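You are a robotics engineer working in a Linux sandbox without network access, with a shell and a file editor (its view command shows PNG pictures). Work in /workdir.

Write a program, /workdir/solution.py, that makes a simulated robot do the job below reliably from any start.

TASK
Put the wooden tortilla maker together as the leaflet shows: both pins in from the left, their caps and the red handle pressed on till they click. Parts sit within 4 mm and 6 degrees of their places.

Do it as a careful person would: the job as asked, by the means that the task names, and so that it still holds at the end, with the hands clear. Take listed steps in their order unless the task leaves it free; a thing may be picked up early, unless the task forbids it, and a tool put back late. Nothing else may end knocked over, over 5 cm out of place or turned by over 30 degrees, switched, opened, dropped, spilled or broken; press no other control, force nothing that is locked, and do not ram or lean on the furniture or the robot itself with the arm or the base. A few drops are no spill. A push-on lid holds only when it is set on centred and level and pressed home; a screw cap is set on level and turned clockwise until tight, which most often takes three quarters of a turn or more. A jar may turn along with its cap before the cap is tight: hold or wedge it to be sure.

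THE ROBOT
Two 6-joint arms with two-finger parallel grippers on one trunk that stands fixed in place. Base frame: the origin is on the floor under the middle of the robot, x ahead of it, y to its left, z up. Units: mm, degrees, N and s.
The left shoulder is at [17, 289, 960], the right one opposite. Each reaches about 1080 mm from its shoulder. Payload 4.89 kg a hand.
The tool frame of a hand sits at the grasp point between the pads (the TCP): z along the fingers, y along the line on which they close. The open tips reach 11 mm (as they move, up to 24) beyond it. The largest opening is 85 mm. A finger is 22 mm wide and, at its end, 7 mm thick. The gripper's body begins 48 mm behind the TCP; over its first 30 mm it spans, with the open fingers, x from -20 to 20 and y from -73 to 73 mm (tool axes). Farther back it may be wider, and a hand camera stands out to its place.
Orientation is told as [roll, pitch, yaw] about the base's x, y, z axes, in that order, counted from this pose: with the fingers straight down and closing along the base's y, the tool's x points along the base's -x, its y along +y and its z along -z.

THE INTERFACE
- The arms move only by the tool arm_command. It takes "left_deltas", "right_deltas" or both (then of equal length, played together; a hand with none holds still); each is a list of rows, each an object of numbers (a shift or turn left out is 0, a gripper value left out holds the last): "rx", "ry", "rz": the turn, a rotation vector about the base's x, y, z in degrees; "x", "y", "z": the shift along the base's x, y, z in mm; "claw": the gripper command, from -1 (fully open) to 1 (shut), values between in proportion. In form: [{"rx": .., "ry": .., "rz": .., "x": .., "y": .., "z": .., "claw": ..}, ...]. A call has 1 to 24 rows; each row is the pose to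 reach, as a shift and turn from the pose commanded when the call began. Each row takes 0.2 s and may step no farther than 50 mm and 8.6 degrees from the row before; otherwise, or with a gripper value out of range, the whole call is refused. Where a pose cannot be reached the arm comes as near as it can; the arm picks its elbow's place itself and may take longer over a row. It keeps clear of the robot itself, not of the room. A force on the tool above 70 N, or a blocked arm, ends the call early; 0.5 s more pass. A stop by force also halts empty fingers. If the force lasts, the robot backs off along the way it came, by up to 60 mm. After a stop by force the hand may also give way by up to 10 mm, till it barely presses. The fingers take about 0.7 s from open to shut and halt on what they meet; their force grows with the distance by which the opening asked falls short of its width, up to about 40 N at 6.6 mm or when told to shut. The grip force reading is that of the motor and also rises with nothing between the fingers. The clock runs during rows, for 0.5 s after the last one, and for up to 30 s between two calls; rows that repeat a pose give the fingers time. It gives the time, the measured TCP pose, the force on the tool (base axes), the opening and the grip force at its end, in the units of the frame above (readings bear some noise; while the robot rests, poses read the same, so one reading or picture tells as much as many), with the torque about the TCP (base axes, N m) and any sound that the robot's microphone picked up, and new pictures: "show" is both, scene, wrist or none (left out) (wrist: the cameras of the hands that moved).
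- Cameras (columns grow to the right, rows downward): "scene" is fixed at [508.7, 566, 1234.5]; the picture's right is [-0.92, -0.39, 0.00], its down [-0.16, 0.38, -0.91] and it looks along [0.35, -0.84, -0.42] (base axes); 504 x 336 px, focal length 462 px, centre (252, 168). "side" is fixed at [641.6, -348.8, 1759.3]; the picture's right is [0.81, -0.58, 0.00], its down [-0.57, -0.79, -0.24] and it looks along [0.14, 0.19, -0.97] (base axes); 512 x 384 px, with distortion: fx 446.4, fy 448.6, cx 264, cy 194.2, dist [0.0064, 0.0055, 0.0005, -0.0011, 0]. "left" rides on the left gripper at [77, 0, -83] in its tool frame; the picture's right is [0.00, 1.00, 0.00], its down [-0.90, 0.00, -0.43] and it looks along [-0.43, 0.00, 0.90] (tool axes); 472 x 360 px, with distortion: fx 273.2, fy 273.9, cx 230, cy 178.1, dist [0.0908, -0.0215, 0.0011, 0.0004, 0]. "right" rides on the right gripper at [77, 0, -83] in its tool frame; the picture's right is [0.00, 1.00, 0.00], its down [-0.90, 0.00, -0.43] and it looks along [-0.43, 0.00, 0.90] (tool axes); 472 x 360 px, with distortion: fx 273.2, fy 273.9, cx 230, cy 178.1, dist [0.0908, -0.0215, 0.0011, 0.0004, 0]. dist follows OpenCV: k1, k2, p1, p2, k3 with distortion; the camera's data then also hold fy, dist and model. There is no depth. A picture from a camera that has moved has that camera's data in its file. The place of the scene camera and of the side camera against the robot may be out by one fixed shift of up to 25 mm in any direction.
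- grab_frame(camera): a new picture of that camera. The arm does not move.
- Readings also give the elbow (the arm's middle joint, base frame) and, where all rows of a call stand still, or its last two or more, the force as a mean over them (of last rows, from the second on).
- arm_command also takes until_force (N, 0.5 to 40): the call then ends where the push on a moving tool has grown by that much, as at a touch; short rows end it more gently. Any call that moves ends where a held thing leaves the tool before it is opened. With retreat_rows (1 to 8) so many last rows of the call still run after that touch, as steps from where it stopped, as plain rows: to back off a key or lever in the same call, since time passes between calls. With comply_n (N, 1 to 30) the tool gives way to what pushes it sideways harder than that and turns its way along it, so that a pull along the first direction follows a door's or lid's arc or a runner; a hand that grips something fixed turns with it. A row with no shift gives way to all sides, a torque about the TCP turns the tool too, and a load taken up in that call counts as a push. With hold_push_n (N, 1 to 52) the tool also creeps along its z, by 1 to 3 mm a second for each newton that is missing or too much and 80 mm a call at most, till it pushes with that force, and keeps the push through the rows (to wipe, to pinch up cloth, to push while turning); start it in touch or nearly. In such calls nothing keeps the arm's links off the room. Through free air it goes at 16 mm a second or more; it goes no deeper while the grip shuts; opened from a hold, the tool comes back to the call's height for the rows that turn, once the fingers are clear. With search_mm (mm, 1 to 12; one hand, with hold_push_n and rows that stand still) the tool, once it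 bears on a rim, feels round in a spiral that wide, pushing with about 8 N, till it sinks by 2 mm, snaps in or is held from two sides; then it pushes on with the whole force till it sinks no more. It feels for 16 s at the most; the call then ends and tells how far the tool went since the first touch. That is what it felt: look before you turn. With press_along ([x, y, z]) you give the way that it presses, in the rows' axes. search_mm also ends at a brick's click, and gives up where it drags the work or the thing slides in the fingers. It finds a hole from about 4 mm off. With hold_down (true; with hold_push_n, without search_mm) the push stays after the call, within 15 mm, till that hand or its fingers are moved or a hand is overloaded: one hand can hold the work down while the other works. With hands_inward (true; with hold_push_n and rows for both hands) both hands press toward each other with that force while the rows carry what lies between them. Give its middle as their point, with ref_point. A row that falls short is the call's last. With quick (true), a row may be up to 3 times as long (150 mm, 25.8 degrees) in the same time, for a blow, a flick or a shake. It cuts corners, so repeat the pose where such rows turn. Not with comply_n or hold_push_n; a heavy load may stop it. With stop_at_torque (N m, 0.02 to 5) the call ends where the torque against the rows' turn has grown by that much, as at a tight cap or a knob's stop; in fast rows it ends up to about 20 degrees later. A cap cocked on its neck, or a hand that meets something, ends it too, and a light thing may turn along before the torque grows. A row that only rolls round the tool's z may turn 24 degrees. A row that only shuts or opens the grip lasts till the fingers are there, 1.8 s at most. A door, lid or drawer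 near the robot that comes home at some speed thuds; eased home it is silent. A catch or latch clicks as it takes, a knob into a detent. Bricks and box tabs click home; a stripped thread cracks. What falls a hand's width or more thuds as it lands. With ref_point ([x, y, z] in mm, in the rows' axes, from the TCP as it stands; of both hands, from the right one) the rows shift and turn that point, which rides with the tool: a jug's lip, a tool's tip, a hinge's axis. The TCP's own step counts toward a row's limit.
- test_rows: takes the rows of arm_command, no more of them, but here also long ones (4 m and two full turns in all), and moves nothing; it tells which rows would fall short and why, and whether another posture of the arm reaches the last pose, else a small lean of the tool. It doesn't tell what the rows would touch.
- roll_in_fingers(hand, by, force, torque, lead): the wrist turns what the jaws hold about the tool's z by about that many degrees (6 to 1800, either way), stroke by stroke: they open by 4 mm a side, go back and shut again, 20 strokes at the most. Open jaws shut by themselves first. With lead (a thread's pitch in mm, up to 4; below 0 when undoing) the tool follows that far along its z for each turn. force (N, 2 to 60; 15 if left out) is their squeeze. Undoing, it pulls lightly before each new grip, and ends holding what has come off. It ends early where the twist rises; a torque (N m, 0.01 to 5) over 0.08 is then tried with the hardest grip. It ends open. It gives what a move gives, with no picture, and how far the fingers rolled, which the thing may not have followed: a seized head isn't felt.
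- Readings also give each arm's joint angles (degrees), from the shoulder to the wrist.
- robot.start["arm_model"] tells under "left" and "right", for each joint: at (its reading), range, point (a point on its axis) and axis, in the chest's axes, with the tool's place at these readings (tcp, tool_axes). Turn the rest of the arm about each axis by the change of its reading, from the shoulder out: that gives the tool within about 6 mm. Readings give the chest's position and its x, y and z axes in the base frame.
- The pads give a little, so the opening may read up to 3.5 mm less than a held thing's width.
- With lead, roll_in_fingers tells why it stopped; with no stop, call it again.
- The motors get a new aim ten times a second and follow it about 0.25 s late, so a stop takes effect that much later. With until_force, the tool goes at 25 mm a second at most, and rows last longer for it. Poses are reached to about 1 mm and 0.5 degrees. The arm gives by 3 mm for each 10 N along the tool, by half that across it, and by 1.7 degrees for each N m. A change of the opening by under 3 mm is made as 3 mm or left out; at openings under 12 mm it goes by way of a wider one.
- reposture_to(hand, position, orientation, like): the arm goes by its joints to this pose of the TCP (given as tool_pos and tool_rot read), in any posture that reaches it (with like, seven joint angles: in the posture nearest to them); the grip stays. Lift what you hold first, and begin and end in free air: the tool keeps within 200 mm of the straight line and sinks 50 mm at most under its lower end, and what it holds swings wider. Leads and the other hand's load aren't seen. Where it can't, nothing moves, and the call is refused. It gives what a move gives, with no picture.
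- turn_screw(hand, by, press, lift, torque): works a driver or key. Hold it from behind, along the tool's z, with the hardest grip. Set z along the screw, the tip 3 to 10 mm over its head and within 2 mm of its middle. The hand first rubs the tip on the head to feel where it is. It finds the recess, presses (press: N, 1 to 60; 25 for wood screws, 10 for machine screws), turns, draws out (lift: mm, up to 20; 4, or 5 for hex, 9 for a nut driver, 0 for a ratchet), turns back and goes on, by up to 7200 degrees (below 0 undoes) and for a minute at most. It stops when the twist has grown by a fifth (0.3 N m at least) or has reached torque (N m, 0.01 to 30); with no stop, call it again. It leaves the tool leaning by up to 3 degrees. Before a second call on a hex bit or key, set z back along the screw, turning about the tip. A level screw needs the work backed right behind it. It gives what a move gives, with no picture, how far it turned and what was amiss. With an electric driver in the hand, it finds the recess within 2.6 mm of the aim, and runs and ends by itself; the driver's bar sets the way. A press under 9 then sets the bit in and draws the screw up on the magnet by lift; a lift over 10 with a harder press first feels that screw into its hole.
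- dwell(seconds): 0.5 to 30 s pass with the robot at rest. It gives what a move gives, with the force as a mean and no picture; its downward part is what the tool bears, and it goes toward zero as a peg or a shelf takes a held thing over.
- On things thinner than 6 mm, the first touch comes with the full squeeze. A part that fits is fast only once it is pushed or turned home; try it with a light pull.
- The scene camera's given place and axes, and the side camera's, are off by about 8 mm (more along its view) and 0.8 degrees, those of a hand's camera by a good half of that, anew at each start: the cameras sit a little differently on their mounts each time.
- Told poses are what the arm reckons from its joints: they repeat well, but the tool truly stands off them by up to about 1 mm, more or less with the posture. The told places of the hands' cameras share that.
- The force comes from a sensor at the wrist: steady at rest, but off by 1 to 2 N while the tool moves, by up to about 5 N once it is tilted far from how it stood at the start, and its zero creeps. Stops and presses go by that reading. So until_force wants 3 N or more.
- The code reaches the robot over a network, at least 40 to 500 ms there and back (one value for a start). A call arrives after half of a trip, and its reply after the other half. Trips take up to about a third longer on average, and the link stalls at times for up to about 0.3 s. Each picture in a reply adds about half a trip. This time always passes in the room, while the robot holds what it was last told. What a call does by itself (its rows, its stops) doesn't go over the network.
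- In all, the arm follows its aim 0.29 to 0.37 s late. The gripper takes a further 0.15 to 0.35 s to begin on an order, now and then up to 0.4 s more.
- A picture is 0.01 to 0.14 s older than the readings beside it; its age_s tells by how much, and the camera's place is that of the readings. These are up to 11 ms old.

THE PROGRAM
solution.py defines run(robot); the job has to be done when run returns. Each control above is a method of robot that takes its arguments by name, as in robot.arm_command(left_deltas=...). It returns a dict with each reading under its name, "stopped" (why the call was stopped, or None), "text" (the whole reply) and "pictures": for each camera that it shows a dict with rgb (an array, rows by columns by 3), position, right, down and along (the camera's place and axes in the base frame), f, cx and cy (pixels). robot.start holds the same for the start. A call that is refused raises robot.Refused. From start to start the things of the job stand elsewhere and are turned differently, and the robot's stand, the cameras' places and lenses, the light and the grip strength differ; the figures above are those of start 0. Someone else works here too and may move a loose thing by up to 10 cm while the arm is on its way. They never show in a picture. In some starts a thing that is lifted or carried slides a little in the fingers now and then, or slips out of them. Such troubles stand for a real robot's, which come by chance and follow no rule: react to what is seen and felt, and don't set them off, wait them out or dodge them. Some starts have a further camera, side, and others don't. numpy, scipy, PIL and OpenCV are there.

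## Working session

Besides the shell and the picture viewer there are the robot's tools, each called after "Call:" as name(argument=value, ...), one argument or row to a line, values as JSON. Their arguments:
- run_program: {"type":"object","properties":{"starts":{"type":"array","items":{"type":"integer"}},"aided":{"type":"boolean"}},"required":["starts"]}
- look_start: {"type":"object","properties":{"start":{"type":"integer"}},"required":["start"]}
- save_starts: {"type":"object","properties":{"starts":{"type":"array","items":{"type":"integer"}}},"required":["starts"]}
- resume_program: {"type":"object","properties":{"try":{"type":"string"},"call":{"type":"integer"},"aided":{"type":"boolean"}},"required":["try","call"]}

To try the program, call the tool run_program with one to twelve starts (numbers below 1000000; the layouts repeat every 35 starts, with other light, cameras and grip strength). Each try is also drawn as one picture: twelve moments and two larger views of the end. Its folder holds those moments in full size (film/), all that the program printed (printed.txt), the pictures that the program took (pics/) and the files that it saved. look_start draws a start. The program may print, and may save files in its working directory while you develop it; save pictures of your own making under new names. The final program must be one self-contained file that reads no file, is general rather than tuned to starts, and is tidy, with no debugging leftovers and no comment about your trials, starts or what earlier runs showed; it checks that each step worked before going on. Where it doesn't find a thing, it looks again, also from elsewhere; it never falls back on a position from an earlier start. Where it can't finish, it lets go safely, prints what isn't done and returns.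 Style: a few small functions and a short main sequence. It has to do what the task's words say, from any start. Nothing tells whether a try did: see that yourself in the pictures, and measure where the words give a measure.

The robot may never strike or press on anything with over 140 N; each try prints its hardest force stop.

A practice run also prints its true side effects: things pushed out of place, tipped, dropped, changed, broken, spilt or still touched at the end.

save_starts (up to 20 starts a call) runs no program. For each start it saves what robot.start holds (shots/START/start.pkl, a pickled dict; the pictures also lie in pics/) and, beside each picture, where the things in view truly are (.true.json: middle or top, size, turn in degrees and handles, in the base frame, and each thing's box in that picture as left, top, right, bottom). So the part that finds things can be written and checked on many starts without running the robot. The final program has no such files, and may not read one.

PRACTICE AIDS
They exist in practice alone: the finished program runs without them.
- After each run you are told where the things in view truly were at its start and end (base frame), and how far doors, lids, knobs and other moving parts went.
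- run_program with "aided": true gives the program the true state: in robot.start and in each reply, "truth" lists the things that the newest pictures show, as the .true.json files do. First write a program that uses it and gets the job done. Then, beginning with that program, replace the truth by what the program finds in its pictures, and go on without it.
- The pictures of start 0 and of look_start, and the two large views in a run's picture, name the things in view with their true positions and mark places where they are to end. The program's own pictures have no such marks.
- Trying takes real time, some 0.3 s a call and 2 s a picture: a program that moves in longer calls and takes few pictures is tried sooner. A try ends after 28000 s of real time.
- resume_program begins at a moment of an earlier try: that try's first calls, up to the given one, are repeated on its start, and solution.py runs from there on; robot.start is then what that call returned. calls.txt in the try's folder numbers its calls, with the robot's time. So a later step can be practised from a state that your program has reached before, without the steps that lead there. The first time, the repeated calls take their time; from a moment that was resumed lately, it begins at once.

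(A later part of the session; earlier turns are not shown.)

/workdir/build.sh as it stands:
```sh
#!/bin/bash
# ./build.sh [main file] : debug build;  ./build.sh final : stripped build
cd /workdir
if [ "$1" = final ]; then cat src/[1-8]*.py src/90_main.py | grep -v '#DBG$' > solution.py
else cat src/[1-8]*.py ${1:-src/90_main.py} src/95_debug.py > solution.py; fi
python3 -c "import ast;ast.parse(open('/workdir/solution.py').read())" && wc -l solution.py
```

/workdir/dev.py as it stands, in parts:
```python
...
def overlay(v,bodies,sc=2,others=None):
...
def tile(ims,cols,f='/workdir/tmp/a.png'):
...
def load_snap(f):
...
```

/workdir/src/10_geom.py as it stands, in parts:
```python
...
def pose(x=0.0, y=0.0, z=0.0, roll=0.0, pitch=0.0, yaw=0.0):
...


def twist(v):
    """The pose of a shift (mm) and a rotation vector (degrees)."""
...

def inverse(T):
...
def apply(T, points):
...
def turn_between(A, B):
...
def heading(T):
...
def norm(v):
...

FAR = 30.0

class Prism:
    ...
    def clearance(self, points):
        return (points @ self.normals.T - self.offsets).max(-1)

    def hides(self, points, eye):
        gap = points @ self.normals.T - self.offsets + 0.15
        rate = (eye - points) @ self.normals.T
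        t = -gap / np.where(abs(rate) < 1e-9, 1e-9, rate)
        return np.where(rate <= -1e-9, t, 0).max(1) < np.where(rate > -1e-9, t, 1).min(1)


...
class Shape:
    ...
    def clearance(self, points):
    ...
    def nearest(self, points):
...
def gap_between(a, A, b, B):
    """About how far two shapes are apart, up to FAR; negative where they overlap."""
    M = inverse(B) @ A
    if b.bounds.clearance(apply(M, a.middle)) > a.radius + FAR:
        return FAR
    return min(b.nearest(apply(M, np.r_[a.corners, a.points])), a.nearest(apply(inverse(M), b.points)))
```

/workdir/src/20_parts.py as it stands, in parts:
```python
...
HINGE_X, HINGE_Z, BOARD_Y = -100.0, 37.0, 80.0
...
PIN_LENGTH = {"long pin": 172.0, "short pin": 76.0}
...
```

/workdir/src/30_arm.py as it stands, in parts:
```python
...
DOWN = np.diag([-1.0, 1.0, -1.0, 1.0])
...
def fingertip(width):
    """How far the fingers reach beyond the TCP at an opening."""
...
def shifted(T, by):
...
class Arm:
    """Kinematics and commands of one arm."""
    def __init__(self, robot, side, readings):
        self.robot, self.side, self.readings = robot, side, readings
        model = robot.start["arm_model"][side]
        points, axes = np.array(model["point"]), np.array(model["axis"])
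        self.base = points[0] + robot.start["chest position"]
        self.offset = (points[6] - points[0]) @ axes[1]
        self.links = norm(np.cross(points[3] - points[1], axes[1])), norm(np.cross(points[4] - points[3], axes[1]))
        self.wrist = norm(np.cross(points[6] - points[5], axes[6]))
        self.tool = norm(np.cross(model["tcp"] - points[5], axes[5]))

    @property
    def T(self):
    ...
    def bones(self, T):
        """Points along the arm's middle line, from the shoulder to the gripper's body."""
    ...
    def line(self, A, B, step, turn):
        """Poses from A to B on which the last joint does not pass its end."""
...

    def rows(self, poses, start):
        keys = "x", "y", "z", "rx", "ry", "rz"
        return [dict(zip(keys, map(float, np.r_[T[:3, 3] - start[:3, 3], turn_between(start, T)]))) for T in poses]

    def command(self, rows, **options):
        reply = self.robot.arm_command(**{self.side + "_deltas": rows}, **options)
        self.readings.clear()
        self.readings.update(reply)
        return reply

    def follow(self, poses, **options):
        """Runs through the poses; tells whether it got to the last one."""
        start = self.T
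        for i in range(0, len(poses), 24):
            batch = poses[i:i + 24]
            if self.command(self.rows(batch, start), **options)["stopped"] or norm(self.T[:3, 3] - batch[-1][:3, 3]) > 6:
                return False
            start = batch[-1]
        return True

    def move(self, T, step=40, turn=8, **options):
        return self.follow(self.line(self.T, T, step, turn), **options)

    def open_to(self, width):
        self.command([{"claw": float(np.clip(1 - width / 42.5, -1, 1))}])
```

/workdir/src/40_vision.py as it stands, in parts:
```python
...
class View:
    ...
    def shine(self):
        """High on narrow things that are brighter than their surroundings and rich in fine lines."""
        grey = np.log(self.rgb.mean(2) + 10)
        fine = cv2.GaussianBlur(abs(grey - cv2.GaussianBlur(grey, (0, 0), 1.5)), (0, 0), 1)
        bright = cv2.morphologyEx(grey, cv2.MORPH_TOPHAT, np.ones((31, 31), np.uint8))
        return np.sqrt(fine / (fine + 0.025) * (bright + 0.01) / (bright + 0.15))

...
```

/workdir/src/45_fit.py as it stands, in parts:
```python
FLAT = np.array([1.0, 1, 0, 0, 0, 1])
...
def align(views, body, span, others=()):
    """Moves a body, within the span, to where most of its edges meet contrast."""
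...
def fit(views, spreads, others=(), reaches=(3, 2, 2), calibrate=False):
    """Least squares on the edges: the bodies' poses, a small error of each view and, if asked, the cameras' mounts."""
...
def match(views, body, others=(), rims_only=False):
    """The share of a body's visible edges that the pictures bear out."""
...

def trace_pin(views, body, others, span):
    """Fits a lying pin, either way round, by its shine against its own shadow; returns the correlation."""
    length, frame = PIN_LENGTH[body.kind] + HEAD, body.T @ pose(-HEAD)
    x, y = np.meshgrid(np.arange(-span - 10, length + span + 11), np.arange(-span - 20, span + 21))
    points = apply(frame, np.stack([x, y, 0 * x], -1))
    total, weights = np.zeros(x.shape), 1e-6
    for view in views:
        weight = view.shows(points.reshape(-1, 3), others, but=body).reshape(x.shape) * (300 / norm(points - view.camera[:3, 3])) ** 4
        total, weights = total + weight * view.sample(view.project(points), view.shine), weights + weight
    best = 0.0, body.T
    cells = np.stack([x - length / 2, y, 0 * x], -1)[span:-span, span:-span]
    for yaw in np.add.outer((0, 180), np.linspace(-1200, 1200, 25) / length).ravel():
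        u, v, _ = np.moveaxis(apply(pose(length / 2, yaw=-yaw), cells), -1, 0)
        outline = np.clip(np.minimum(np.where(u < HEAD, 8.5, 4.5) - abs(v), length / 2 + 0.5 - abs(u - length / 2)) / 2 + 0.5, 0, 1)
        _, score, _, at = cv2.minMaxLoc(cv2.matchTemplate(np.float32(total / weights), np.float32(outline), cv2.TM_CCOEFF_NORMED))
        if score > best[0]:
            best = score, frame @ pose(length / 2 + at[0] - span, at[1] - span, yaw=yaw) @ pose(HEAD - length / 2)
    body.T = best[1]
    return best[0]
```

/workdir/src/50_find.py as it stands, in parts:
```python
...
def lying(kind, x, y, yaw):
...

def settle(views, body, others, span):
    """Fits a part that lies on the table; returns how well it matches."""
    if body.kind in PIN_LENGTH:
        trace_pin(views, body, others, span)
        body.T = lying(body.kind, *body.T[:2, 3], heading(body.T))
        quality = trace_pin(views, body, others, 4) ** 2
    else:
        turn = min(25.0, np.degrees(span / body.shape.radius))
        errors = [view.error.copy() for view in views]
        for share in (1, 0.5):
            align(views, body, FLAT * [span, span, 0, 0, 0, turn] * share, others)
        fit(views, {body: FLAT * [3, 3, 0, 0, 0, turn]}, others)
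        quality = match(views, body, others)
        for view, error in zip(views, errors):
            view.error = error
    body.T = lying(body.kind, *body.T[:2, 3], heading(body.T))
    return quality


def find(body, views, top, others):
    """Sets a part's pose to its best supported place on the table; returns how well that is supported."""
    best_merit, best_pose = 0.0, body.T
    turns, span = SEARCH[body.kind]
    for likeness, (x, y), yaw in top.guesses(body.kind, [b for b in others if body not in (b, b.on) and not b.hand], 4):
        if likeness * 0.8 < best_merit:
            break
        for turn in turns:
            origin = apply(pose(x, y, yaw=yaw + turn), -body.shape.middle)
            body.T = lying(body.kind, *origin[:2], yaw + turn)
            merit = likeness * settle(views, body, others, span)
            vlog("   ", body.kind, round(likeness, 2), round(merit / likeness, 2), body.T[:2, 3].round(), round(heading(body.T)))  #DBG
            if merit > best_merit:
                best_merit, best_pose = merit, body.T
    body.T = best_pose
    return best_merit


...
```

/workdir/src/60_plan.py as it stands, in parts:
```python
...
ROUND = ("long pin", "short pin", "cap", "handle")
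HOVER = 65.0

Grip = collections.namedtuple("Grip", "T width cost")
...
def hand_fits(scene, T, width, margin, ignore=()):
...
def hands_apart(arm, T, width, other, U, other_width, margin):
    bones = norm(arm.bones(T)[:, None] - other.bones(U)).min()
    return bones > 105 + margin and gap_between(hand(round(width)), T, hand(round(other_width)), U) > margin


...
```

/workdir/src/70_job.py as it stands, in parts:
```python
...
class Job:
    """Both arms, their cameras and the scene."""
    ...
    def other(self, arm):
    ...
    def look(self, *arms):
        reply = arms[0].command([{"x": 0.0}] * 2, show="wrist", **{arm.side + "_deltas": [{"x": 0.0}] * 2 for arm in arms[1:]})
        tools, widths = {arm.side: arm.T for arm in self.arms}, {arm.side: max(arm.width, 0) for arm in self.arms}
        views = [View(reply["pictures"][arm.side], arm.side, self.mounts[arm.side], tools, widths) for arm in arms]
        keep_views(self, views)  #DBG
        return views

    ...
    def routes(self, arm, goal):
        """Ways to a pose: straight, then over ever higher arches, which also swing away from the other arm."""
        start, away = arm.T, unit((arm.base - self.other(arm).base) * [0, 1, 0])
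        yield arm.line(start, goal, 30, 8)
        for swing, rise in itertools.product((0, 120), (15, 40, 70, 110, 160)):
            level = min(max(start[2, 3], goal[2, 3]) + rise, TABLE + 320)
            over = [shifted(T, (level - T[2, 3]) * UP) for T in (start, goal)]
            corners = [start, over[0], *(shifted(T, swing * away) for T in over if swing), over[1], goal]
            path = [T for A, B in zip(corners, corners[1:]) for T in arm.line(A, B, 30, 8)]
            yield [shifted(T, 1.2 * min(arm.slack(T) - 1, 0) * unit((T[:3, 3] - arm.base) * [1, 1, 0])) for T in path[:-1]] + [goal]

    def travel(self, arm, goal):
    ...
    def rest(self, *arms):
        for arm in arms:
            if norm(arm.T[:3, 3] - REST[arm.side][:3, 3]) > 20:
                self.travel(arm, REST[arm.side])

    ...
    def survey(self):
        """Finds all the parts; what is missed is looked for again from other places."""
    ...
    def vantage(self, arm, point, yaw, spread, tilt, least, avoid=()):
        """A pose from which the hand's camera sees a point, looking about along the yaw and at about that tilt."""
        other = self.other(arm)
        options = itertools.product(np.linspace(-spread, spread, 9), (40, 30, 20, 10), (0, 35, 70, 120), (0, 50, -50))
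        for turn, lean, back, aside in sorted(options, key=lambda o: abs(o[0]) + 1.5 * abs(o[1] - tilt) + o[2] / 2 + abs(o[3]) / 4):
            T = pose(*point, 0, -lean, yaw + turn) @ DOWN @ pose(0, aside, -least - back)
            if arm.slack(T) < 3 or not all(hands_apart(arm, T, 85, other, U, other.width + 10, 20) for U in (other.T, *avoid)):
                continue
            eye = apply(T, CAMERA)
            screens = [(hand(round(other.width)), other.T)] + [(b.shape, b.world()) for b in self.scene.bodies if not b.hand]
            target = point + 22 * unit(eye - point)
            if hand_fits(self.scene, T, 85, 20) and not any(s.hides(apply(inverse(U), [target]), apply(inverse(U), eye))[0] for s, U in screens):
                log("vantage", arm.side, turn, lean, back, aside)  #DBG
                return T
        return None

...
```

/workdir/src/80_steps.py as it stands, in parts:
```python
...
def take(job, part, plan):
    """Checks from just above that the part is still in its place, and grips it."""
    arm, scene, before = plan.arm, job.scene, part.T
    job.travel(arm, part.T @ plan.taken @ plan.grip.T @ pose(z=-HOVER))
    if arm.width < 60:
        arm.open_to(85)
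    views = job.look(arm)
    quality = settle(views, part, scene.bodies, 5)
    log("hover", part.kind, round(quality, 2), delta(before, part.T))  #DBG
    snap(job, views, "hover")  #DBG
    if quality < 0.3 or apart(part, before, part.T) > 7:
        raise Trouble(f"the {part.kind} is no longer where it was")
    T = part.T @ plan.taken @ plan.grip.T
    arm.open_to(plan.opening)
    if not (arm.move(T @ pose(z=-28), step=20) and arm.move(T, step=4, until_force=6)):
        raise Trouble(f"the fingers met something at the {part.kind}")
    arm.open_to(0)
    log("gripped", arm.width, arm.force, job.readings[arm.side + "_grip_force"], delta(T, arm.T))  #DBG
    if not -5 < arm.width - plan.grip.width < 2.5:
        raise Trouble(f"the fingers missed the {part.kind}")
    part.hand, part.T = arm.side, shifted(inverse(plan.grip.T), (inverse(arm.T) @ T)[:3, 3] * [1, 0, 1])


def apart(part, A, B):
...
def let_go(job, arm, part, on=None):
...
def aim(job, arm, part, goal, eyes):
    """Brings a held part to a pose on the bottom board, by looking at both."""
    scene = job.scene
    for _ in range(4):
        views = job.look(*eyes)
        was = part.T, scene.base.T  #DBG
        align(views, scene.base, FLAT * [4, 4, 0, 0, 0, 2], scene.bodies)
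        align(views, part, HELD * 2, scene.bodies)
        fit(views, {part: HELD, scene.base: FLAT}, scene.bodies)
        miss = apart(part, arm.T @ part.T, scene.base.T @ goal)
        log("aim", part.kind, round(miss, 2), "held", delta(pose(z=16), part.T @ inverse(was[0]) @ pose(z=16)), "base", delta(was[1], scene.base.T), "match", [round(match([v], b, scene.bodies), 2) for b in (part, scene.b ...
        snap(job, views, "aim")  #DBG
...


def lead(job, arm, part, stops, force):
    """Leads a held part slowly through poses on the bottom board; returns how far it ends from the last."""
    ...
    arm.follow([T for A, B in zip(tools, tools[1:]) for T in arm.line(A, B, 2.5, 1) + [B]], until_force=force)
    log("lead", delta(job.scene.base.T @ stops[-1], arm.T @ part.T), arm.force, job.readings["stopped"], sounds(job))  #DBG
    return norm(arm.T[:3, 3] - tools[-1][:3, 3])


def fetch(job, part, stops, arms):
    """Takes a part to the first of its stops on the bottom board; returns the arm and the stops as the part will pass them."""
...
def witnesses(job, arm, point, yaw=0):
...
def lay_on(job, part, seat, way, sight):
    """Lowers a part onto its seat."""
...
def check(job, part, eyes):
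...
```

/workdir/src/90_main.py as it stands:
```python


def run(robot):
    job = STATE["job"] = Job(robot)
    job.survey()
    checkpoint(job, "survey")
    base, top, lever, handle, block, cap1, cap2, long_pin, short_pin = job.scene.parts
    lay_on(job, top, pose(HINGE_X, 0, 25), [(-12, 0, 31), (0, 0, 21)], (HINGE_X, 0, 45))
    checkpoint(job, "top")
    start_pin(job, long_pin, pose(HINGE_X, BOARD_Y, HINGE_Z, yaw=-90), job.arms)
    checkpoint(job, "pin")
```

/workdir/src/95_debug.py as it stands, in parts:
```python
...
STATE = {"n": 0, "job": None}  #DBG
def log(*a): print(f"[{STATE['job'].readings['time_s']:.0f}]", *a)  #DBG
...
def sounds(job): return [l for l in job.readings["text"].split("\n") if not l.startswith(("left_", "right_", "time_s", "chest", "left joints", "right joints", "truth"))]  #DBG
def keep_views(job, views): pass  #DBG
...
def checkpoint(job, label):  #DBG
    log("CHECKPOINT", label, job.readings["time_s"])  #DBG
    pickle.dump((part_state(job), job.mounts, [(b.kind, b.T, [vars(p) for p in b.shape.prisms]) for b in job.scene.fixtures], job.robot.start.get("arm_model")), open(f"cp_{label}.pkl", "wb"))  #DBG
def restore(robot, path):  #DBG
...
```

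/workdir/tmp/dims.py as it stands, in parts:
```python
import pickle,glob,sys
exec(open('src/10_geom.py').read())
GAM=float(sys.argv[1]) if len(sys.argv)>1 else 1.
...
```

Call:
run_program(
  starts=[0],
  aided=true,
)

```text
start 0: the program ran to its end; ended at 182 s after 140 calls; force stops 0; side effects: none; picture: runs/010_start0/film.png
truly, at the start (base frame, mm): bottom board middle [907.0, -231.0, 788.0], turned -82.0 degrees; top board middle [945.0, 0.0, 757.0], turned -111.0 degrees; pressure block middle [751.0, 58.0, 751.0], turned -45.0 degrees; wooden lever middle [922.0, -361.0, 752.0], turned -90.0 degrees; long pin middle [727.0, -134.0, 747.0], turned 73.0 degrees; short pin middle [914.0, -451.0, 747.0], turned 87.0 degrees; pin cap middle [689.0, -284.0, 749.0], turned 159.0 degrees; pin cap middle [993.0, -467.0, 749.0], turned -175.0 degrees; lever handle middle [729.0, -420.0, 754.0], turned -163.0 degrees; red tape gun middle [866.0, 214.0, 769.0], turned 10.0 degrees
truly, at the end (base frame, mm): bottom board middle [907.0, -231.0, 788.0], turned -82.0 degrees; top board middle [945.0, 0.0, 757.0], turned -111.0 degrees; pressure block middle [751.0, 58.0, 751.0], turned -45.0 degrees; wooden lever middle [922.0, -361.0, 752.0], turned -90.0 degrees; long pin middle [727.0, -134.0, 747.0], turned 73.0 degrees; short pin middle [914.0, -451.0, 747.0], turned 87.0 degrees; pin cap middle [689.0, -284.0, 749.0], turned 159.0 degrees; pin cap middle [993.0, -467.0, 749.0], turned -175.0 degrees; lever handle middle [729.0, -420.0, 754.0], turned -163.0 degrees; tortilla maker leaflet middle [1202.0, -172.0, 873.0], turned -87.0 degrees; red tape gun middle [866.0, 214.0, 769.0], turned 10.0 degrees
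[ 849.9 -249.9  950.5] [-0.1, -19.9, 10.1]
x 0.6:[0.8 0.4 -0.3 0.0 0.0 0.0] 0.8:[0.8 0.4 -0.1 0.0 0.0 0.0] 1.4:[1.3 -0.8 0.0 0.0 0.0 0.0] 1.8:[2.1 0.0 -0.3 0.0 0.0 0.0] 2.8:[3.0 0.3 0.0 0.0 0.0 0.0] 2.4:[2.2 -0.2 0.1 0.0 0.0 0.0] 1.2:[1.2 -0.5 0.1 0.0 0.0 0.0] 0.2:[-0.1 -0.1 0.1 0.0 0.0 0.0]
z 1.2:[0.0 -0.2 0.9 0.0 0.0 0.0] 2.2:[-0.3 0.0 2.1 0.0 0.0 0.0] 3.2:[-0.1 -0.1 3.0 0.0 0.0 0.0] 2.8:[-0.1 0.1 1.9 0.0 0.0 0.0] 1.8:[0.0 0.1 0.9 0.0 0.0 0.0] 0.8:[-0.2 0.0 0.2 0.0 0.0 0.0]
rz 0.4:[-0.2 0.0 0.3 -0.0 0.0 0.5] 0.9:[-0.2 -0.1 0.3 -0.0 0.0 1.0] 1.4:[-0.1 -0.1 0.3 -0.0 0.0 1.5] 1.2:[-0.2 0.0 0.3 -0.0 0.0 1.0] 0.7:[-0.3 -0.1 -0.9 -0.0 0.0 0.5] 0.2:[-0.3 -0.1 -0.8 0.0 0.0 0.0]
ry 0.5:[-0.1 -0.3 -0.8 0.2 0.4 0.0] 0.9:[-0.1 -0.1 -0.8 -0.1 0.9 -0.1] 0.7:[-0.1 -0.3 -0.7 0.2 0.4 0.0] 0.1:[-0.3 -0.3 -0.8 0.4 -0.0 -0.1]
x 4.7 -0.4 -1.0 0.4 -0.0 -0.1 / 0.0 0.0 -0.4 0.4 -0.0 -0.1
x 4.6 -0.5 -0.5 0.4 -0.0 -0.1 / 0.0 -0.2 -0.5 0.4 -0.0 -0.1
y 0.1 4.3 -0.8 0.4 0.1 -0.1 / 0.0 -0.1 -0.6 0.4 -0.0 -0.1
y 0.5 4.7 -0.7 0.4 0.1 -0.1 / 0.1 -0.1 -0.5 0.4 -0.0 -0.1
z -0.1 -0.1 4.8 0.4 -0.0 -0.1 / 0.0 -0.1 -1.0 0.4 0.1 -0.1
z 0.0 -0.2 4.5 0.4 -0.0 -0.1 / 0.0 0.1 -1.0 0.4 0.1 -0.1
rz 0.0 0.2 -0.8 -0.1 -0.1 1.9 / 0.2 -0.6 -0.5 0.0 -0.1 -0.1
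rz 0.2 -0.3 -0.5 -0.1 -0.1 1.8 / 0.2 -0.2 -0.5 -0.1 -0.1 0.1
ry -0.3 0.1 -0.6 0.0 1.9 0.0 / -0.1 -0.1 -0.5 0.2 0.0 0.1
```

```bash
cd /workdir
python3 - <<'E'
p='src/30_arm.py';s=open(p).read()
s=s.replace('''        self.tool = norm(np.cross(model["tcp"] - points[5], axes[5]))
''','''        self.tool = norm(np.cross(model["tcp"] - points[5], axes[5]))
        self.aimed = self.T
''')
a=s.index("    def rows(");
s=s[:a]+'''    def command(self, rows, **options):
        reply = self.robot.arm_command(**{self.side + "_deltas": rows}, **options)
        self.readings.clear()
        self.readings.update(reply)
        note(self, rows, options, reply)  #DBG
        return reply

    def trim(self, share):
        """Draws the reckoning of the commanded pose toward the measured one."""
        by = share * np.r_[self.T[:3, 3] - self.aimed[:3, 3], turn_between(self.aimed, self.T)]
        self.aimed = pose(*self.aimed[:3, 3]) @ twist(by) @ shifted(self.aimed, -self.aimed[:3, 3])

    def follow(self, poses, **options):
        """Runs through the poses; tells whether it got to the last one."""
        keys = "x", "y", "z", "rx", "ry", "rz"
        for batch in (poses[i:i + 24] for i in range(0, len(poses), 24)):
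            rows = [dict(zip(keys, map(float, np.r_[T[:3, 3] - self.aimed[:3, 3], turn_between(self.aimed, T)]))) for T in batch]
            if self.command(rows, **options)["stopped"] or norm(self.T[:3, 3] - batch[-1][:3, 3]) > 5 + 0.35 * norm(self.force):
                self.trim(1)
                return False
            self.aimed = batch[-1]
        return True

    def move(self, T, step=40, turn=8, **options):
        return self.follow(self.line(self.aimed, T, step, turn), **options)

    def open_to(self, width):
        self.command([{"claw": float(np.clip(1 - width / 42.5, -1, 1))}])
'''
open(p,'w').write(s)

p='src/10_geom.py';s=open(p).read()
s=s.replace("""    if b.bounds.clearance(apply(M, a.middle)) > a.radius + FAR:
        return FAR
""","""    corners = apply(M, a.corners)
    if b.bounds.lies_beside(corners) or all(prism.lies_beside(corners) for prism in b.prisms):
        return FAR
""").replace("b.nearest(apply(M, np.r_[a.corners, a.points]))","b.nearest(np.r_[corners, apply(M, a.points)])")
s=s.replace("""    def hides(self, points, eye):
        gap""","""    def lies_beside(self, points):
        return ((points @ self.normals.T).min(0) - self.offsets).max() > FAR

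    def hides(self, points, eye):
        gap""").replace("FAR = 30.0","FAR = 22.0")
s=s.replace("return (points @ self.normals.T - self.offsets).max(-1)","return (self.normals @ points.T - self.offsets[:, None]).max(0)")
open(p,'w').write(s)

p='src/60_plan.py';s=open(p).read()
s=s.replace("""    bones = norm(arm.bones(T)[:, None] - other.bones(U)).min()
    return bones > 105 + margin and""","""    bones = (norm(arm.bones(T)[:, None] - other.bones(U)) - BONE_RADII[:, None] - BONE_RADII).min()
    return bones > margin and""")
s=s.replace("HOVER = 65.0","HOVER = 65.0\nBONE_RADII = np.repeat([65, 70, 80, 75, 50], 5)")
open(p,'w').write(s)

p='src/70_job.py';s=open(p).read()
s=s.replace("""        keep_views(self, views)  #DBG
""","""        for arm in arms:
            arm.trim(0.4)
""")
s=s.replace("start, away = arm.T,","start, away = arm.aimed,")
s=s.replace("""            if hand_fits(self.scene, T, 85, 20) and""","""            if hand_fits(self.scene, T, 85, 20) and""")
open(p,'w').write(s)

p='src/45_fit.py';s=open(p).read()
s=s.replace("def trace_pin(views, body, others, span):","def trace_pin(views, body, others, span, turns):").replace("np.add.outer((0, 180),","np.add.outer(turns,").replace("a lying pin, either way round, by","a lying pin by")
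open(p,'w').write(s)
p='src/50_find.py';s=open(p).read()
s=s.replace("trace_pin(views, body, others, span)","trace_pin(views, body, others, span, (0, 180) if len(views) > 1 else (0,))").replace("trace_pin(views, body, others, 4)","trace_pin(views, body, others, 4, (0,))")
open(p,'w').write(s)
E
cat >> src/95_debug.py <<'E'
def note(arm, rows, options, reply):  #DBG
    STATE["calls"] = STATE.get("calls", 0) + 1  #DBG
    extra = sounds(STATE["job"])  #DBG
    if extra or reply["stopped"]: log("  !", arm.side, reply["stopped"], extra, [k for k in reply if not k.startswith(("left", "right", "chest", "time", "text", "stopped", "pict", "truth"))])  #DBG
E
cat >> src/80_steps.py <<'E'


def pushing(contact, tilt, roll, flip=0):
    """The pose in which the shut fingers bear on a point, to push along that frame's x."""
    lean = pose(roll=roll) @ pose(pitch=-tilt)
    return contact @ pose(-4.5) @ lean @ DOWN @ pose(6.5, 0, 4.5 - fingertip(0), yaw=flip)
E
cat > tmp/m1.py <<'E'

def run(robot):
    job = STATE["job"] = Job(robot)
    job.survey()
    base, top, lever, handle, block, cap1, cap2, pin, short_pin = job.scene.parts
    lay_on(job, top, pose(HINGE_X, 0, 25), [(-12, 0, 31), (0, 0, 21)], (HINGE_X, 0, 45))
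    checkpoint(job, "top")
    seat = pose(HINGE_X, BOARD_Y, HINGE_Z, yaw=-90)
    arm, stops = fetch(job, pin, [seat @ pose(-172 - 6), seat @ pose(45 - 172)], [job.left])
    eyes = witnesses(job, arm, seat[:3, 3])
    checkpoint(job, "standoff")
    for off in [(0, 0), (1, 0), (0, 1), (0, -1), (-1.7, 0), (0, 1.7), (0, -1.7), (2.5, 0), (0, 3.5)]:
        goal = shifted(stops[0], (off[0], 0, off[1]))
        log("OFFSET", off)
        aim(job, arm, pin, goal, eyes)
        lead(job, arm, pin, [goal, goal @ pose(14)], 3)
        lead(job, arm, pin, [goal], 10)
    aim(job, arm, pin, stops[0], eyes)
    for d in (8, 30, 62):
        lead(job, arm, pin, [stops[0] @ pose(6 + d)], 8)
    let_go(job, arm, pin, job.scene.base)
    check(job, pin, eyes)
    checkpoint(job, "pin")
E
./build.sh tmp/m1.py
```

```text
1198 solution.py
```

Call:
run_program(
  starts=[0],
  aided=true,
)

```text
start 0: the program crashed; ended at 108 s after 42 calls; force stops 0; side effects: none; picture: runs/011_start0/film.png
truly, at the start (base frame, mm): bottom board middle [907.0, -231.0, 788.0], turned -82.0 degrees; top board middle [945.0, 0.0, 757.0], turned -111.0 degrees; pressure block middle [751.0, 58.0, 751.0], turned -45.0 degrees; wooden lever middle [922.0, -361.0, 752.0], turned -90.0 degrees; long pin middle [727.0, -134.0, 747.0], turned 73.0 degrees; short pin middle [914.0, -451.0, 747.0], turned 87.0 degrees; pin cap middle [689.0, -284.0, 749.0], turned 159.0 degrees; pin cap middle [993.0, -467.0, 749.0], turned -175.0 degrees; lever handle middle [729.0, -420.0, 754.0], turned -163.0 degrees; red tape gun middle [866.0, 214.0, 769.0], turned 10.0 degrees
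truly, at the end (base frame, mm): bottom board middle [964.0, -204.0, 788.0], turned -82.0 degrees; top board middle [891.0, -238.0, 803.0], turned -84.0 degrees; pressure block middle [751.0, 58.0, 751.0], turned -45.0 degrees; wooden lever middle [922.0, -361.0, 752.0], turned -90.0 degrees; long pin middle [727.0, -134.0, 747.0], turned 73.0 degrees; short pin middle [914.0, -451.0, 747.0], turned 87.0 degrees; pin cap middle [689.0, -284.0, 749.0], turned 159.0 degrees; pin cap middle [993.0, -467.0, 749.0], turned -175.0 degrees; lever handle middle [729.0, -420.0, 754.0], turned -163.0 degrees; red tape gun middle [866.0, 214.0, 769.0], turned 10.0 degrees
truly, parts that move: brown carton right bottom flap turns from 90 (shut) to 0 (open) degrees: -0 at the start, -0 to -0 on the way, -0 at the end; brown carton back bottom flap turns from 90 (shut) to 0 (open) degrees: 0 at the start, 0 to 0 on the way, 0 at the end; brown carton right wall turns from 90 (shut) to 0 (open) degrees: 2 at the start, 2 to 2 on the way, 2 at the end; brown carton back wall turns from 90 (shut) to 0 (open) degrees: 178 at the start, 178 to 178 on the way, 178 at the end; brown carton right top flap turns from 90 (shut) to 0 (open) degrees: -0 at the start, -0 to -0 on the way, -0 at the end
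.float64(0.14)] [array([-0.07,  0.04, -0.01]), array([ 0.36, -0.54, -0.12])]
[83] aim top board 1.47 held (-0.0 0.2 -0.4 | 0.0 0.0 -0.0) base (1.0 0.0 0.0 | 0.0 0.0 0.3) match [np.float64(0.6), np.float64(0.78), np.float64(0.46), np.float64(0.12)] [array([-0.08,  0.09,  0.04]), array([ 0.36, -0.57, -0.11])]
[85] aim top board 1.07 held (0.1 -0.2 0.2 | -0.0 0.0 -0.1) base (1.3 -0.7 0.0 | 0.0 0.0 0.1) match [np.float64(0.6), np.float64(0.79), np.float64(0.45), np.float64(0.14)] [array([-0.05,  0.09,  0.05]), array([ 0.28, -0.69, -0.1 ])]
[88] aim top board 1.2 held (-0.0 -0.0 0.0 | 0.0 0.1 0.0) base (0.1 -0.2 0.0 | 0.0 0.0 0.0) match [np.float64(0.59), np.float64(0.79), np.float64(0.45), np.float64(0.14)] [array([-0.13,  0.07,  0.04]), array([ 0.35, -0.63, -0.1 ])]
[93]   ! right stopped in row 13 (right hand): the force on the tool changed by as much as was asked; the commanded pose now lies on the row's line, as far along as the tool got ["stopped in row 13 (right hand): the force on the tool changed by as much as was asked; the commanded pose now lies on the row's line, as far along as the tool got"] []
[93] lead (1.0 -0.5 21.7 | -0.2 -0.2 -0.0) [ 0.   0.6 -4.5] stopped in row 13 (right hand): the force on the tool changed by as much as was asked; the commanded pose now lies on the row's line, as far along as the tool got ["stopped in row 13 (right hand): the force on the tool changed by as much as was asked; the commanded pose now lies on the row's line, as far along as the tool got"]
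[98] check top board (-0.4 0.7 -1.2 | -0.8 -1.1 -0.7) 0.26
[98] CHECKPOINT top 97.5
[98] plan long pin left (90.0 0.0 19.5 | 0.0 0.0 0.0) 30 (0.0 0.0 0.0 | 0.0 0.0 0.0) (0.0 0.0 0.0 | 7.0 0.0 0.0)
[108] hover long pin 0.69 (9.0 1.7 0.3 | 0.0 0.0 -0.5)
Traceback (most recent call last):
  File "solution.py", line 1152, in run
    arm, stops = fetch(job, pin, [seat @ pose(-172 - 6), seat @ pose(45 - 172)], [job.left])
                 ~~~~~^^^^^^^^^^^^^^^^^^^^^^^^^^^^^^^^^^^^^^^^^^^^^^^^^^^^^^^^^^^^^^^^^^^^^^
  File "solution.py", line 1098, in fetch
    take(job, part, plan)
    ~~~~^^^^^^^^^^^^^^^^^
  File "solution.py", line 1042, in take
    raise Trouble(f"the {part.kind} is no longer where it was")
<run_path>.Trouble: the long pin is no longer where it was
```

```bash
cd /workdir; sed 's/np.float64//g; s/array//g' runs/011_start0/printed.txt | tail -n +10 | cut -c1-230
```

```text
[39] plan top board right (72.7 0.0 40.6 | 0.0 -30.0 0.0) 85 (0.0 0.0 0.0 | 0.0 0.0 0.0) (0.0 0.0 0.0 | 0.0 0.0 0.0)
[62] hover top board 0.78 (-0.2 0.0 0.0 | 0.0 0.0 -0.0)
[69] gripped 68.1 [-1.68  0.26 -1.49] 39.9 (-0.3 0.1 -0.6 | -0.1 -0.0 0.0)
[73] vantage left -52.5 40 35 50
[79] aim top board 6.98 held (-0.5 0.1 0.5 | -0.2 1.1 0.2) base (0.1 -3.8 0.0 | 0.0 0.0 -1.9) match [(0.57), (0.8), (0.35), (0.14)] [([-0.07,  0.04, -0.01]), ([ 0.36, -0.54, -0.12])]
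[83] aim top board 1.47 held (-0.0 0.2 -0.4 | 0.0 0.0 -0.0) base (1.0 0.0 0.0 | 0.0 0.0 0.3) match [(0.6), (0.78), (0.46), (0.12)] [([-0.08,  0.09,  0.04]), ([ 0.36, -0.57, -0.11])]
[85] aim top board 1.07 held (0.1 -0.2 0.2 | -0.0 0.0 -0.1) base (1.3 -0.7 0.0 | 0.0 0.0 0.1) match [(0.6), (0.79), (0.45), (0.14)] [([-0.05,  0.09,  0.05]), ([ 0.28, -0.69, -0.1 ])]
[88] aim top board 1.2 held (-0.0 -0.0 0.0 | 0.0 0.1 0.0) base (0.1 -0.2 0.0 | 0.0 0.0 0.0) match [(0.59), (0.79), (0.45), (0.14)] [([-0.13,  0.07,  0.04]), ([ 0.35, -0.63, -0.1 ])]
[93]   ! right stopped in row 13 (right hand): the force on the tool changed by as much as was asked; the commanded pose now lies on the row's line, as far along as the tool got ["stopped in row 13 (right hand): the force on the t
[93] lead (1.0 -0.5 21.7 | -0.2 -0.2 -0.0) [ 0.   0.6 -4.5] stopped in row 13 (right hand): the force on the tool changed by as much as was asked; the commanded pose now lies on the row's line, as far along as the tool got ["stopp
[98] check top board (-0.4 0.7 -1.2 | -0.8 -1.1 -0.7) 0.26
[98] CHECKPOINT top 97.5
[98] plan long pin left (90.0 0.0 19.5 | 0.0 0.0 0.0) 30 (0.0 0.0 0.0 | 0.0 0.0 0.0) (0.0 0.0 0.0 | 7.0 0.0 0.0)
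[108] hover long pin 0.69 (9.0 1.7 0.3 | 0.0 0.0 -0.5)
Traceback (most recent call last):
  File "solution.py", line 1152, in run
    arm, stops = fetch(job, pin, [seat @ pose(-172 - 6), seat @ pose(45 - 172)], [job.left])
                 ~~~~~^^^^^^^^^^^^^^^^^^^^^^^^^^^^^^^^^^^^^^^^^^^^^^^^^^^^^^^^^^^^^^^^^^^^^^
  File "solution.py", line 1098, in fetch
    take(job, part, plan)
    ~~~~^^^^^^^^^^^^^^^^^
  File "solution.py", line 1042, in take
    raise Trouble(f"the {part.kind} is no longer where it was")
<run_path>.Trouble: the long pin is no longer where it was
```

```bash
cd /workdir
python3 - <<'E'
p='src/80_steps.py';s=open(p).read()
s=s.replace("""    job.travel(arm, part.T @ plan.taken @ plan.grip.T @ pose(z=-HOVER))
""","""    job.travel(arm, part.T @ plan.taken @ plan.grip.T @ pose(z=-np.clip(1.2 * part.shape.radius, HOVER, 110)))
""")
s=s.replace('''[round(match([v], b, scene.bodies), 2) for b in (part, scene.base) for v in views], [v.error[:3].round(2) for v in views])''','''np.array([match([v], b, scene.bodies) for b in (part, scene.base) for v in views]), views[-1].error[:3], "tip", apply(inverse(scene.base.T) @ arm.T @ part.T, [PIN_LENGTH.get(part.kind, 0), 0, 0]))''')
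s=s.replace(''', job.readings["stopped"], sounds(job))''',")")
open(p,'w').write(s)
p='src/95_debug.py';s=open(p).read()
s=s.replace('''if extra or reply["stopped"]: log("  !", arm.side, reply["stopped"], extra, [''','''if extra or reply["stopped"]: log("  !", arm.side, [e.replace("the force on the tool changed by as much as was asked; the commanded pose now lies on the row's line, as far along as the tool got", "UF") for e in extra], [''')
open(p,'w').write(s)
E
./build.sh tmp/m1.py
```

```text
1198 solution.py
```

Call:
run_program(
  starts=[0],
  aided=true,
)

```text
start 0: the program crashed; ended at 101 s after 37 calls; force stops 0; side effects: none; picture: runs/012_start0/film.png
truly, at the start (base frame, mm): bottom board middle [907.0, -231.0, 788.0], turned -82.0 degrees; top board middle [945.0, 0.0, 757.0], turned -111.0 degrees; pressure block middle [751.0, 58.0, 751.0], turned -45.0 degrees; wooden lever middle [922.0, -361.0, 752.0], turned -90.0 degrees; long pin middle [727.0, -134.0, 747.0], turned 73.0 degrees; short pin middle [914.0, -451.0, 747.0], turned 87.0 degrees; pin cap middle [689.0, -284.0, 749.0], turned 159.0 degrees; pin cap middle [993.0, -467.0, 749.0], turned -175.0 degrees; lever handle middle [729.0, -420.0, 754.0], turned -163.0 degrees; red tape gun middle [866.0, 214.0, 769.0], turned 10.0 degrees
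truly, at the end (base frame, mm): bottom board middle [907.0, -231.0, 788.0], turned -82.0 degrees; top board middle [890.0, -234.0, 782.0], turned -82.0 degrees; pressure block middle [751.0, 58.0, 751.0], turned -45.0 degrees; wooden lever middle [922.0, -361.0, 752.0], turned -90.0 degrees; long pin middle [727.0, -134.0, 747.0], turned 73.0 degrees; short pin middle [914.0, -451.0, 747.0], turned 87.0 degrees; pin cap middle [689.0, -284.0, 749.0], turned 159.0 degrees; pin cap middle [993.0, -467.0, 749.0], turned -175.0 degrees; lever handle middle [729.0, -420.0, 754.0], turned -163.0 degrees; red tape gun middle [866.0, 214.0, 769.0], turned 10.0 degrees
truly, parts that move: brown carton right bottom flap turns from 90 (shut) to 0 (open) degrees: -0 at the start, -0 to -0 on the way, -0 at the end; brown carton back bottom flap turns from 90 (shut) to 0 (open) degrees: 0 at the start, 0 to 0 on the way, 0 at the end; brown carton right wall turns from 90 (shut) to 0 (open) degrees: 2 at the start, 2 to 2 on the way, 2 at the end; brown carton back wall turns from 90 (shut) to 0 (open) degrees: 178 at the start, 178 to 178 on the way, 178 at the end; brown carton right top flap turns from 90 (shut) to 0 (open) degrees: -0 at the start, -0 to -0 on the way, -0 at the end
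[39] found bottom board 0.53 (array([ 907., -231.]), 8)
[39] found top board 0.51 (array([868.,  31.]), -21)
[39] found lever 0.59 (array([1022., -361.]), 0)
[39] found handle 0.72 (array([ 729., -419.]), 108)
[39] found block 0.85 (array([752.,  58.]), 45)
[39] found cap 0.51 (array([ 992., -467.]), 106)
[39] found cap 0.51 (array([ 689., -284.]), 81)
[39] found long pin 0.48 (array([750., -57.]), -107)
[39] found short pin 0.44 (array([ 916., -420.]), -92)
[39] plan top board right (72.7 0.0 40.6 | 0.0 -30.0 0.0) 85 (0.0 0.0 0.0 | 0.0 0.0 0.0) (0.0 0.0 0.0 | 0.0 0.0 0.0)
[60] hover top board 0.79 (-0.4 0.2 0.0 | 0.0 0.0 0.0)
[68] gripped 68.1 [-1.54  0.28 -0.95] 40.0 (-0.1 0.1 0.0 | 0.1 -0.0 -0.1)
[73] vantage left -52.5 40 35 50
[79] aim top board 2.46 held (-0.7 0.2 0.6 | -0.3 0.9 0.3) base (0.4 -0.5 0.0 | 0.0 0.0 0.0) match [0.54 0.79 0.5  0.73] [ 0.29 -0.26 -0.06] tip [-111.76    0.66   56.85]
[82] aim top board 0.86 held (0.3 -0.1 -0.2 | 0.0 -0.1 -0.0) base (-0.2 0.1 0.0 | 0.0 0.0 -0.1) match [0.59 0.76 0.55 0.72] [ 0.23 -0.37 -0.07] tip [-112.19   -0.27   56.72]
[87] lead (-0.1 0.3 1.0 | 0.2 0.1 -0.0) [-1.2  0.  -3.2]
[91] check top board (-0.1 0.1 -0.1 | 0.3 0.0 -0.1) 0.74
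[91] CHECKPOINT top 91.3
[91] plan long pin left (90.0 0.0 19.5 | 0.0 0.0 0.0) 30 (0.0 0.0 0.0 | 0.0 0.0 0.0) (0.0 0.0 0.0 | 7.0 0.0 0.0)
[101] hover long pin 0.6 (8.0 -2.0 0.2 | 0.0 0.0 -0.0)
Traceback (most recent call last):
  File "solution.py", line 1152, in run
    arm, stops = fetch(job, pin, [seat @ pose(-172 - 6), seat @ pose(45 - 172)], [job.left])
                 ~~~~~^^^^^^^^^^^^^^^^^^^^^^^^^^^^^^^^^^^^^^^^^^^^^^^^^^^^^^^^^^^^^^^^^^^^^^
  File "solution.py", line 1098, in fetch
    take(job, part, plan)
    ~~~~^^^^^^^^^^^^^^^^^
  File "solution.py", line 1042, in take
    raise Trouble(f"the {part.kind} is no longer where it was")
<run_path>.Trouble: the long pin is no longer where it was
```

```bash
cd /workdir; tail -n +10 runs/012_start0/printed.txt | cut -c1-200 | sed 's/long pin//; s/match \[.*\] tip/tip/' | head -70
```

```text
[39] plan top board right (72.7 0.0 40.6 | 0.0 -30.0 0.0) 85 (0.0 0.0 0.0 | 0.0 0.0 0.0) (0.0 0.0 0.0 | 0.0 0.0 0.0)
[60] hover top board 0.79 (-0.4 0.2 0.0 | 0.0 0.0 0.0)
[68] gripped 68.1 [-1.54  0.28 -0.95] 40.0 (-0.1 0.1 0.0 | 0.1 -0.0 -0.1)
[73] vantage left -52.5 40 35 50
[79] aim top board 2.46 held (-0.7 0.2 0.6 | -0.3 0.9 0.3) base (0.4 -0.5 0.0 | 0.0 0.0 0.0) tip [-111.76    0.66   56.85]
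[82] aim top board 0.86 held (0.3 -0.1 -0.2 | 0.0 -0.1 -0.0) base (-0.2 0.1 0.0 | 0.0 0.0 -0.1) tip [-112.19   -0.27   56.72]
[87] lead (-0.1 0.3 1.0 | 0.2 0.1 -0.0) [-1.2  0.  -3.2]
[91] check top board (-0.1 0.1 -0.1 | 0.3 0.0 -0.1) 0.74
[91] CHECKPOINT top 91.3
[91] plan  left (90.0 0.0 19.5 | 0.0 0.0 0.0) 30 (0.0 0.0 0.0 | 0.0 0.0 0.0) (0.0 0.0 0.0 | 7.0 0.0 0.0)
[101] hover  0.6 (8.0 -2.0 0.2 | 0.0 0.0 -0.0)
Traceback (most recent call last):
  File "solution.py", line 1152, in run
    arm, stops = fetch(job, pin, [seat @ pose(-172 - 6), seat @ pose(45 - 172)], [job.left])
                 ~~~~~^^^^^^^^^^^^^^^^^^^^^^^^^^^^^^^^^^^^^^^^^^^^^^^^^^^^^^^^^^^^^^^^^^^^^^
  File "solution.py", line 1098, in fetch
    take(job, part, plan)
    ~~~~^^^^^^^^^^^^^^^^^
  File "solution.py", line 1042, in take
    raise Trouble(f"the {part.kind} is no longer where it was")
<run_path>.Trouble: the  is no longer where it was
```

```bash
cd /workdir && cat > tmp/lk.py <<'E'
exec(open('dev.py').read())
ims=[]
for f in sorted(glob.glob('runs/0*/s*hover.pkl')):
    V,P,_=load_snap(f)
    if P[1].on: ims+=[overlay(V[0],P[7:8],1),V[0].shine*300]
tile(ims,4)
E
python3 tmp/lk.py
```

```text
(no output)
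```

View /workdir/tmp/a.png

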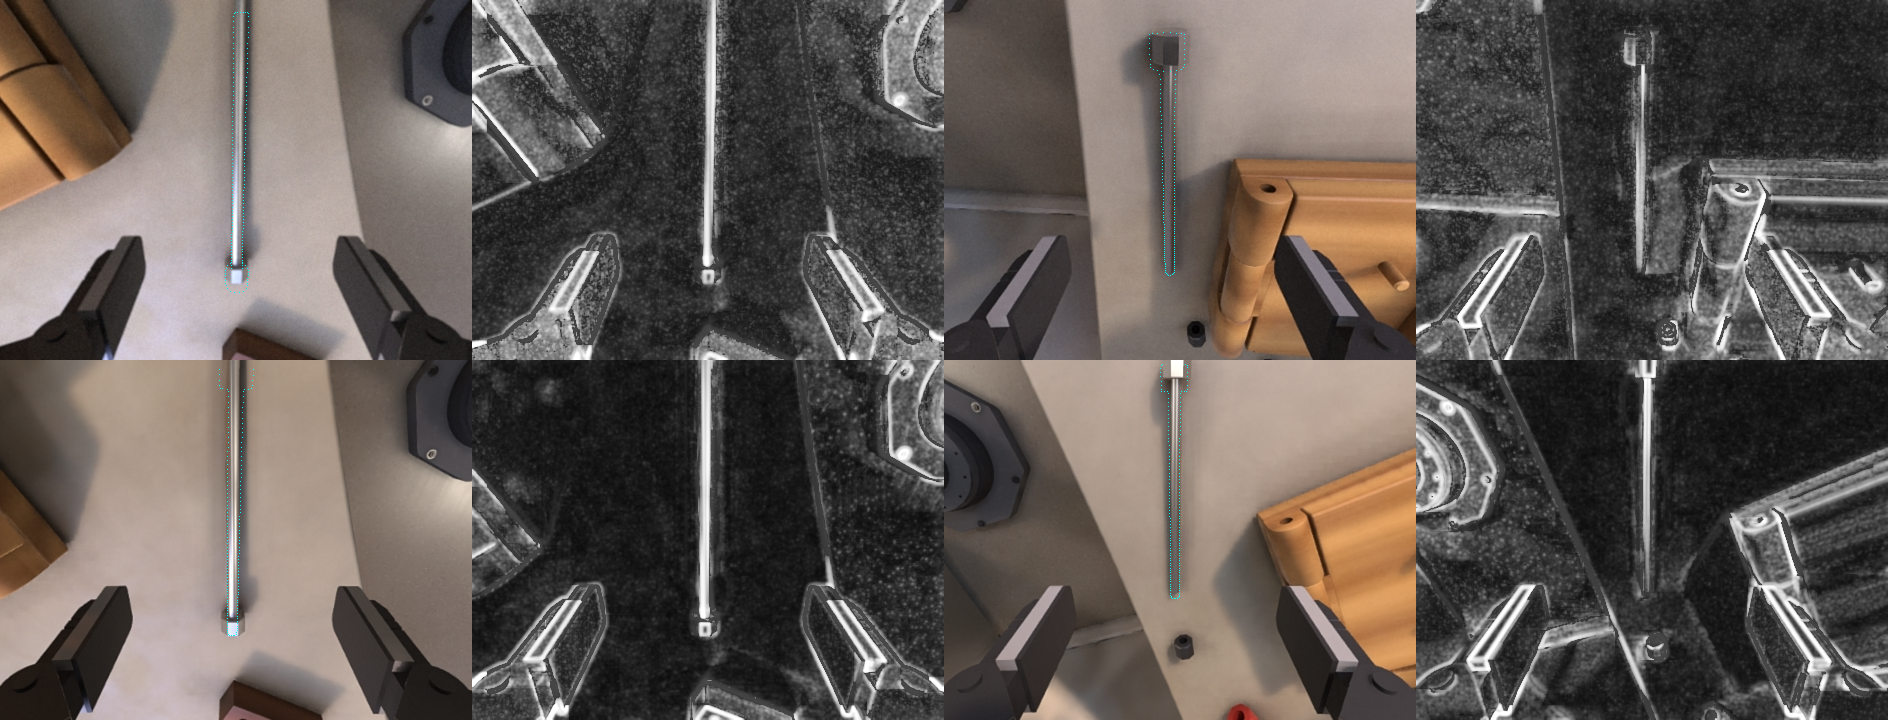

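```bash
cd /workdir && python3 - <<'E'
p='src/50_find.py';s=open(p).read()
a=s.index("def settle(");b=s.index("def find(")
s=s[:a]+'''def settle(views, body, others, span):
    """Fits a part that lies on the table by its edges; returns how well it matches."""
    turn = min(25.0, np.degrees(span / body.shape.radius))
    errors = [view.error.copy() for view in views]
    for share in (1, 0.5):
        align(views, body, FLAT * [0 if body.kind in PIN_LENGTH else span, span, 0, 0, 0, turn] * share, others)
    fit(views, {body: FLAT * [3, 3, 0, 0, 0, turn]}, others)
    quality = match(views, body, others)
    for view, error in zip(views, errors):
        view.error = error
    body.T = lying(body.kind, *body.T[:2, 3], heading(body.T))
    return quality


def settle_pin(views, body, others, span):
    """The same for a pin that is too far away to show its outline."""
    for reach, turns in ((span, (0, 180)), (4, (0,))):
        quality = trace_pin(views, body, others, reach, turns) ** 2
        body.T = lying(body.kind, *body.T[:2, 3], heading(body.T))
    return quality


'''+s[b:]
s=s.replace("merit = likeness * settle(views, body, others, span)","merit = likeness * (settle_pin if body.kind in PIN_LENGTH else settle)(views, body, others, span)")
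open(p,'w').write(s)
p='src/40_vision.py';s=open(p).read()
s=s.replace("(bright + 0.01) / (bright + 0.15)","(bright + 0.04) / (bright + 0.18)")
open(p,'w').write(s)
p='src/80_steps.py';s=open(p).read()
s=s.replace("pose(z=-np.clip(1.2 * part.shape.radius, HOVER, 110))","pose(0.25 * part.shape.radius, 0, -HOVER)").replace("quality < 0.3 or apart(part, before, part.T) > 7","quality < 0.2 or apart(part, before, part.T) > 9")
open(p,'w').write(s)
p='src/95_debug.py';s=open(p).read()
s=s.replace('log("CHECKPOINT", label, job.readings["time_s"])','log("CHECKPOINT", label, STATE.get("calls"))')
open(p,'w').write(s)
p='tmp/m1.py';s=open(p).read()
s=s.replace('''    job = STATE["job"] = Job(robot)
    job.survey()
''','''    job = restore(robot, "/workdir/runs/012_start0/cp_top.pkl")
''').replace("    lay_on(","    #lay_on(")
open(p,'w').write(s)
E
./build.sh tmp/m1.py; grep -n "91.3" runs/012_start0/calls.txt
```

```text
1200 solution.py
34:34 91.3 s arm_command
```

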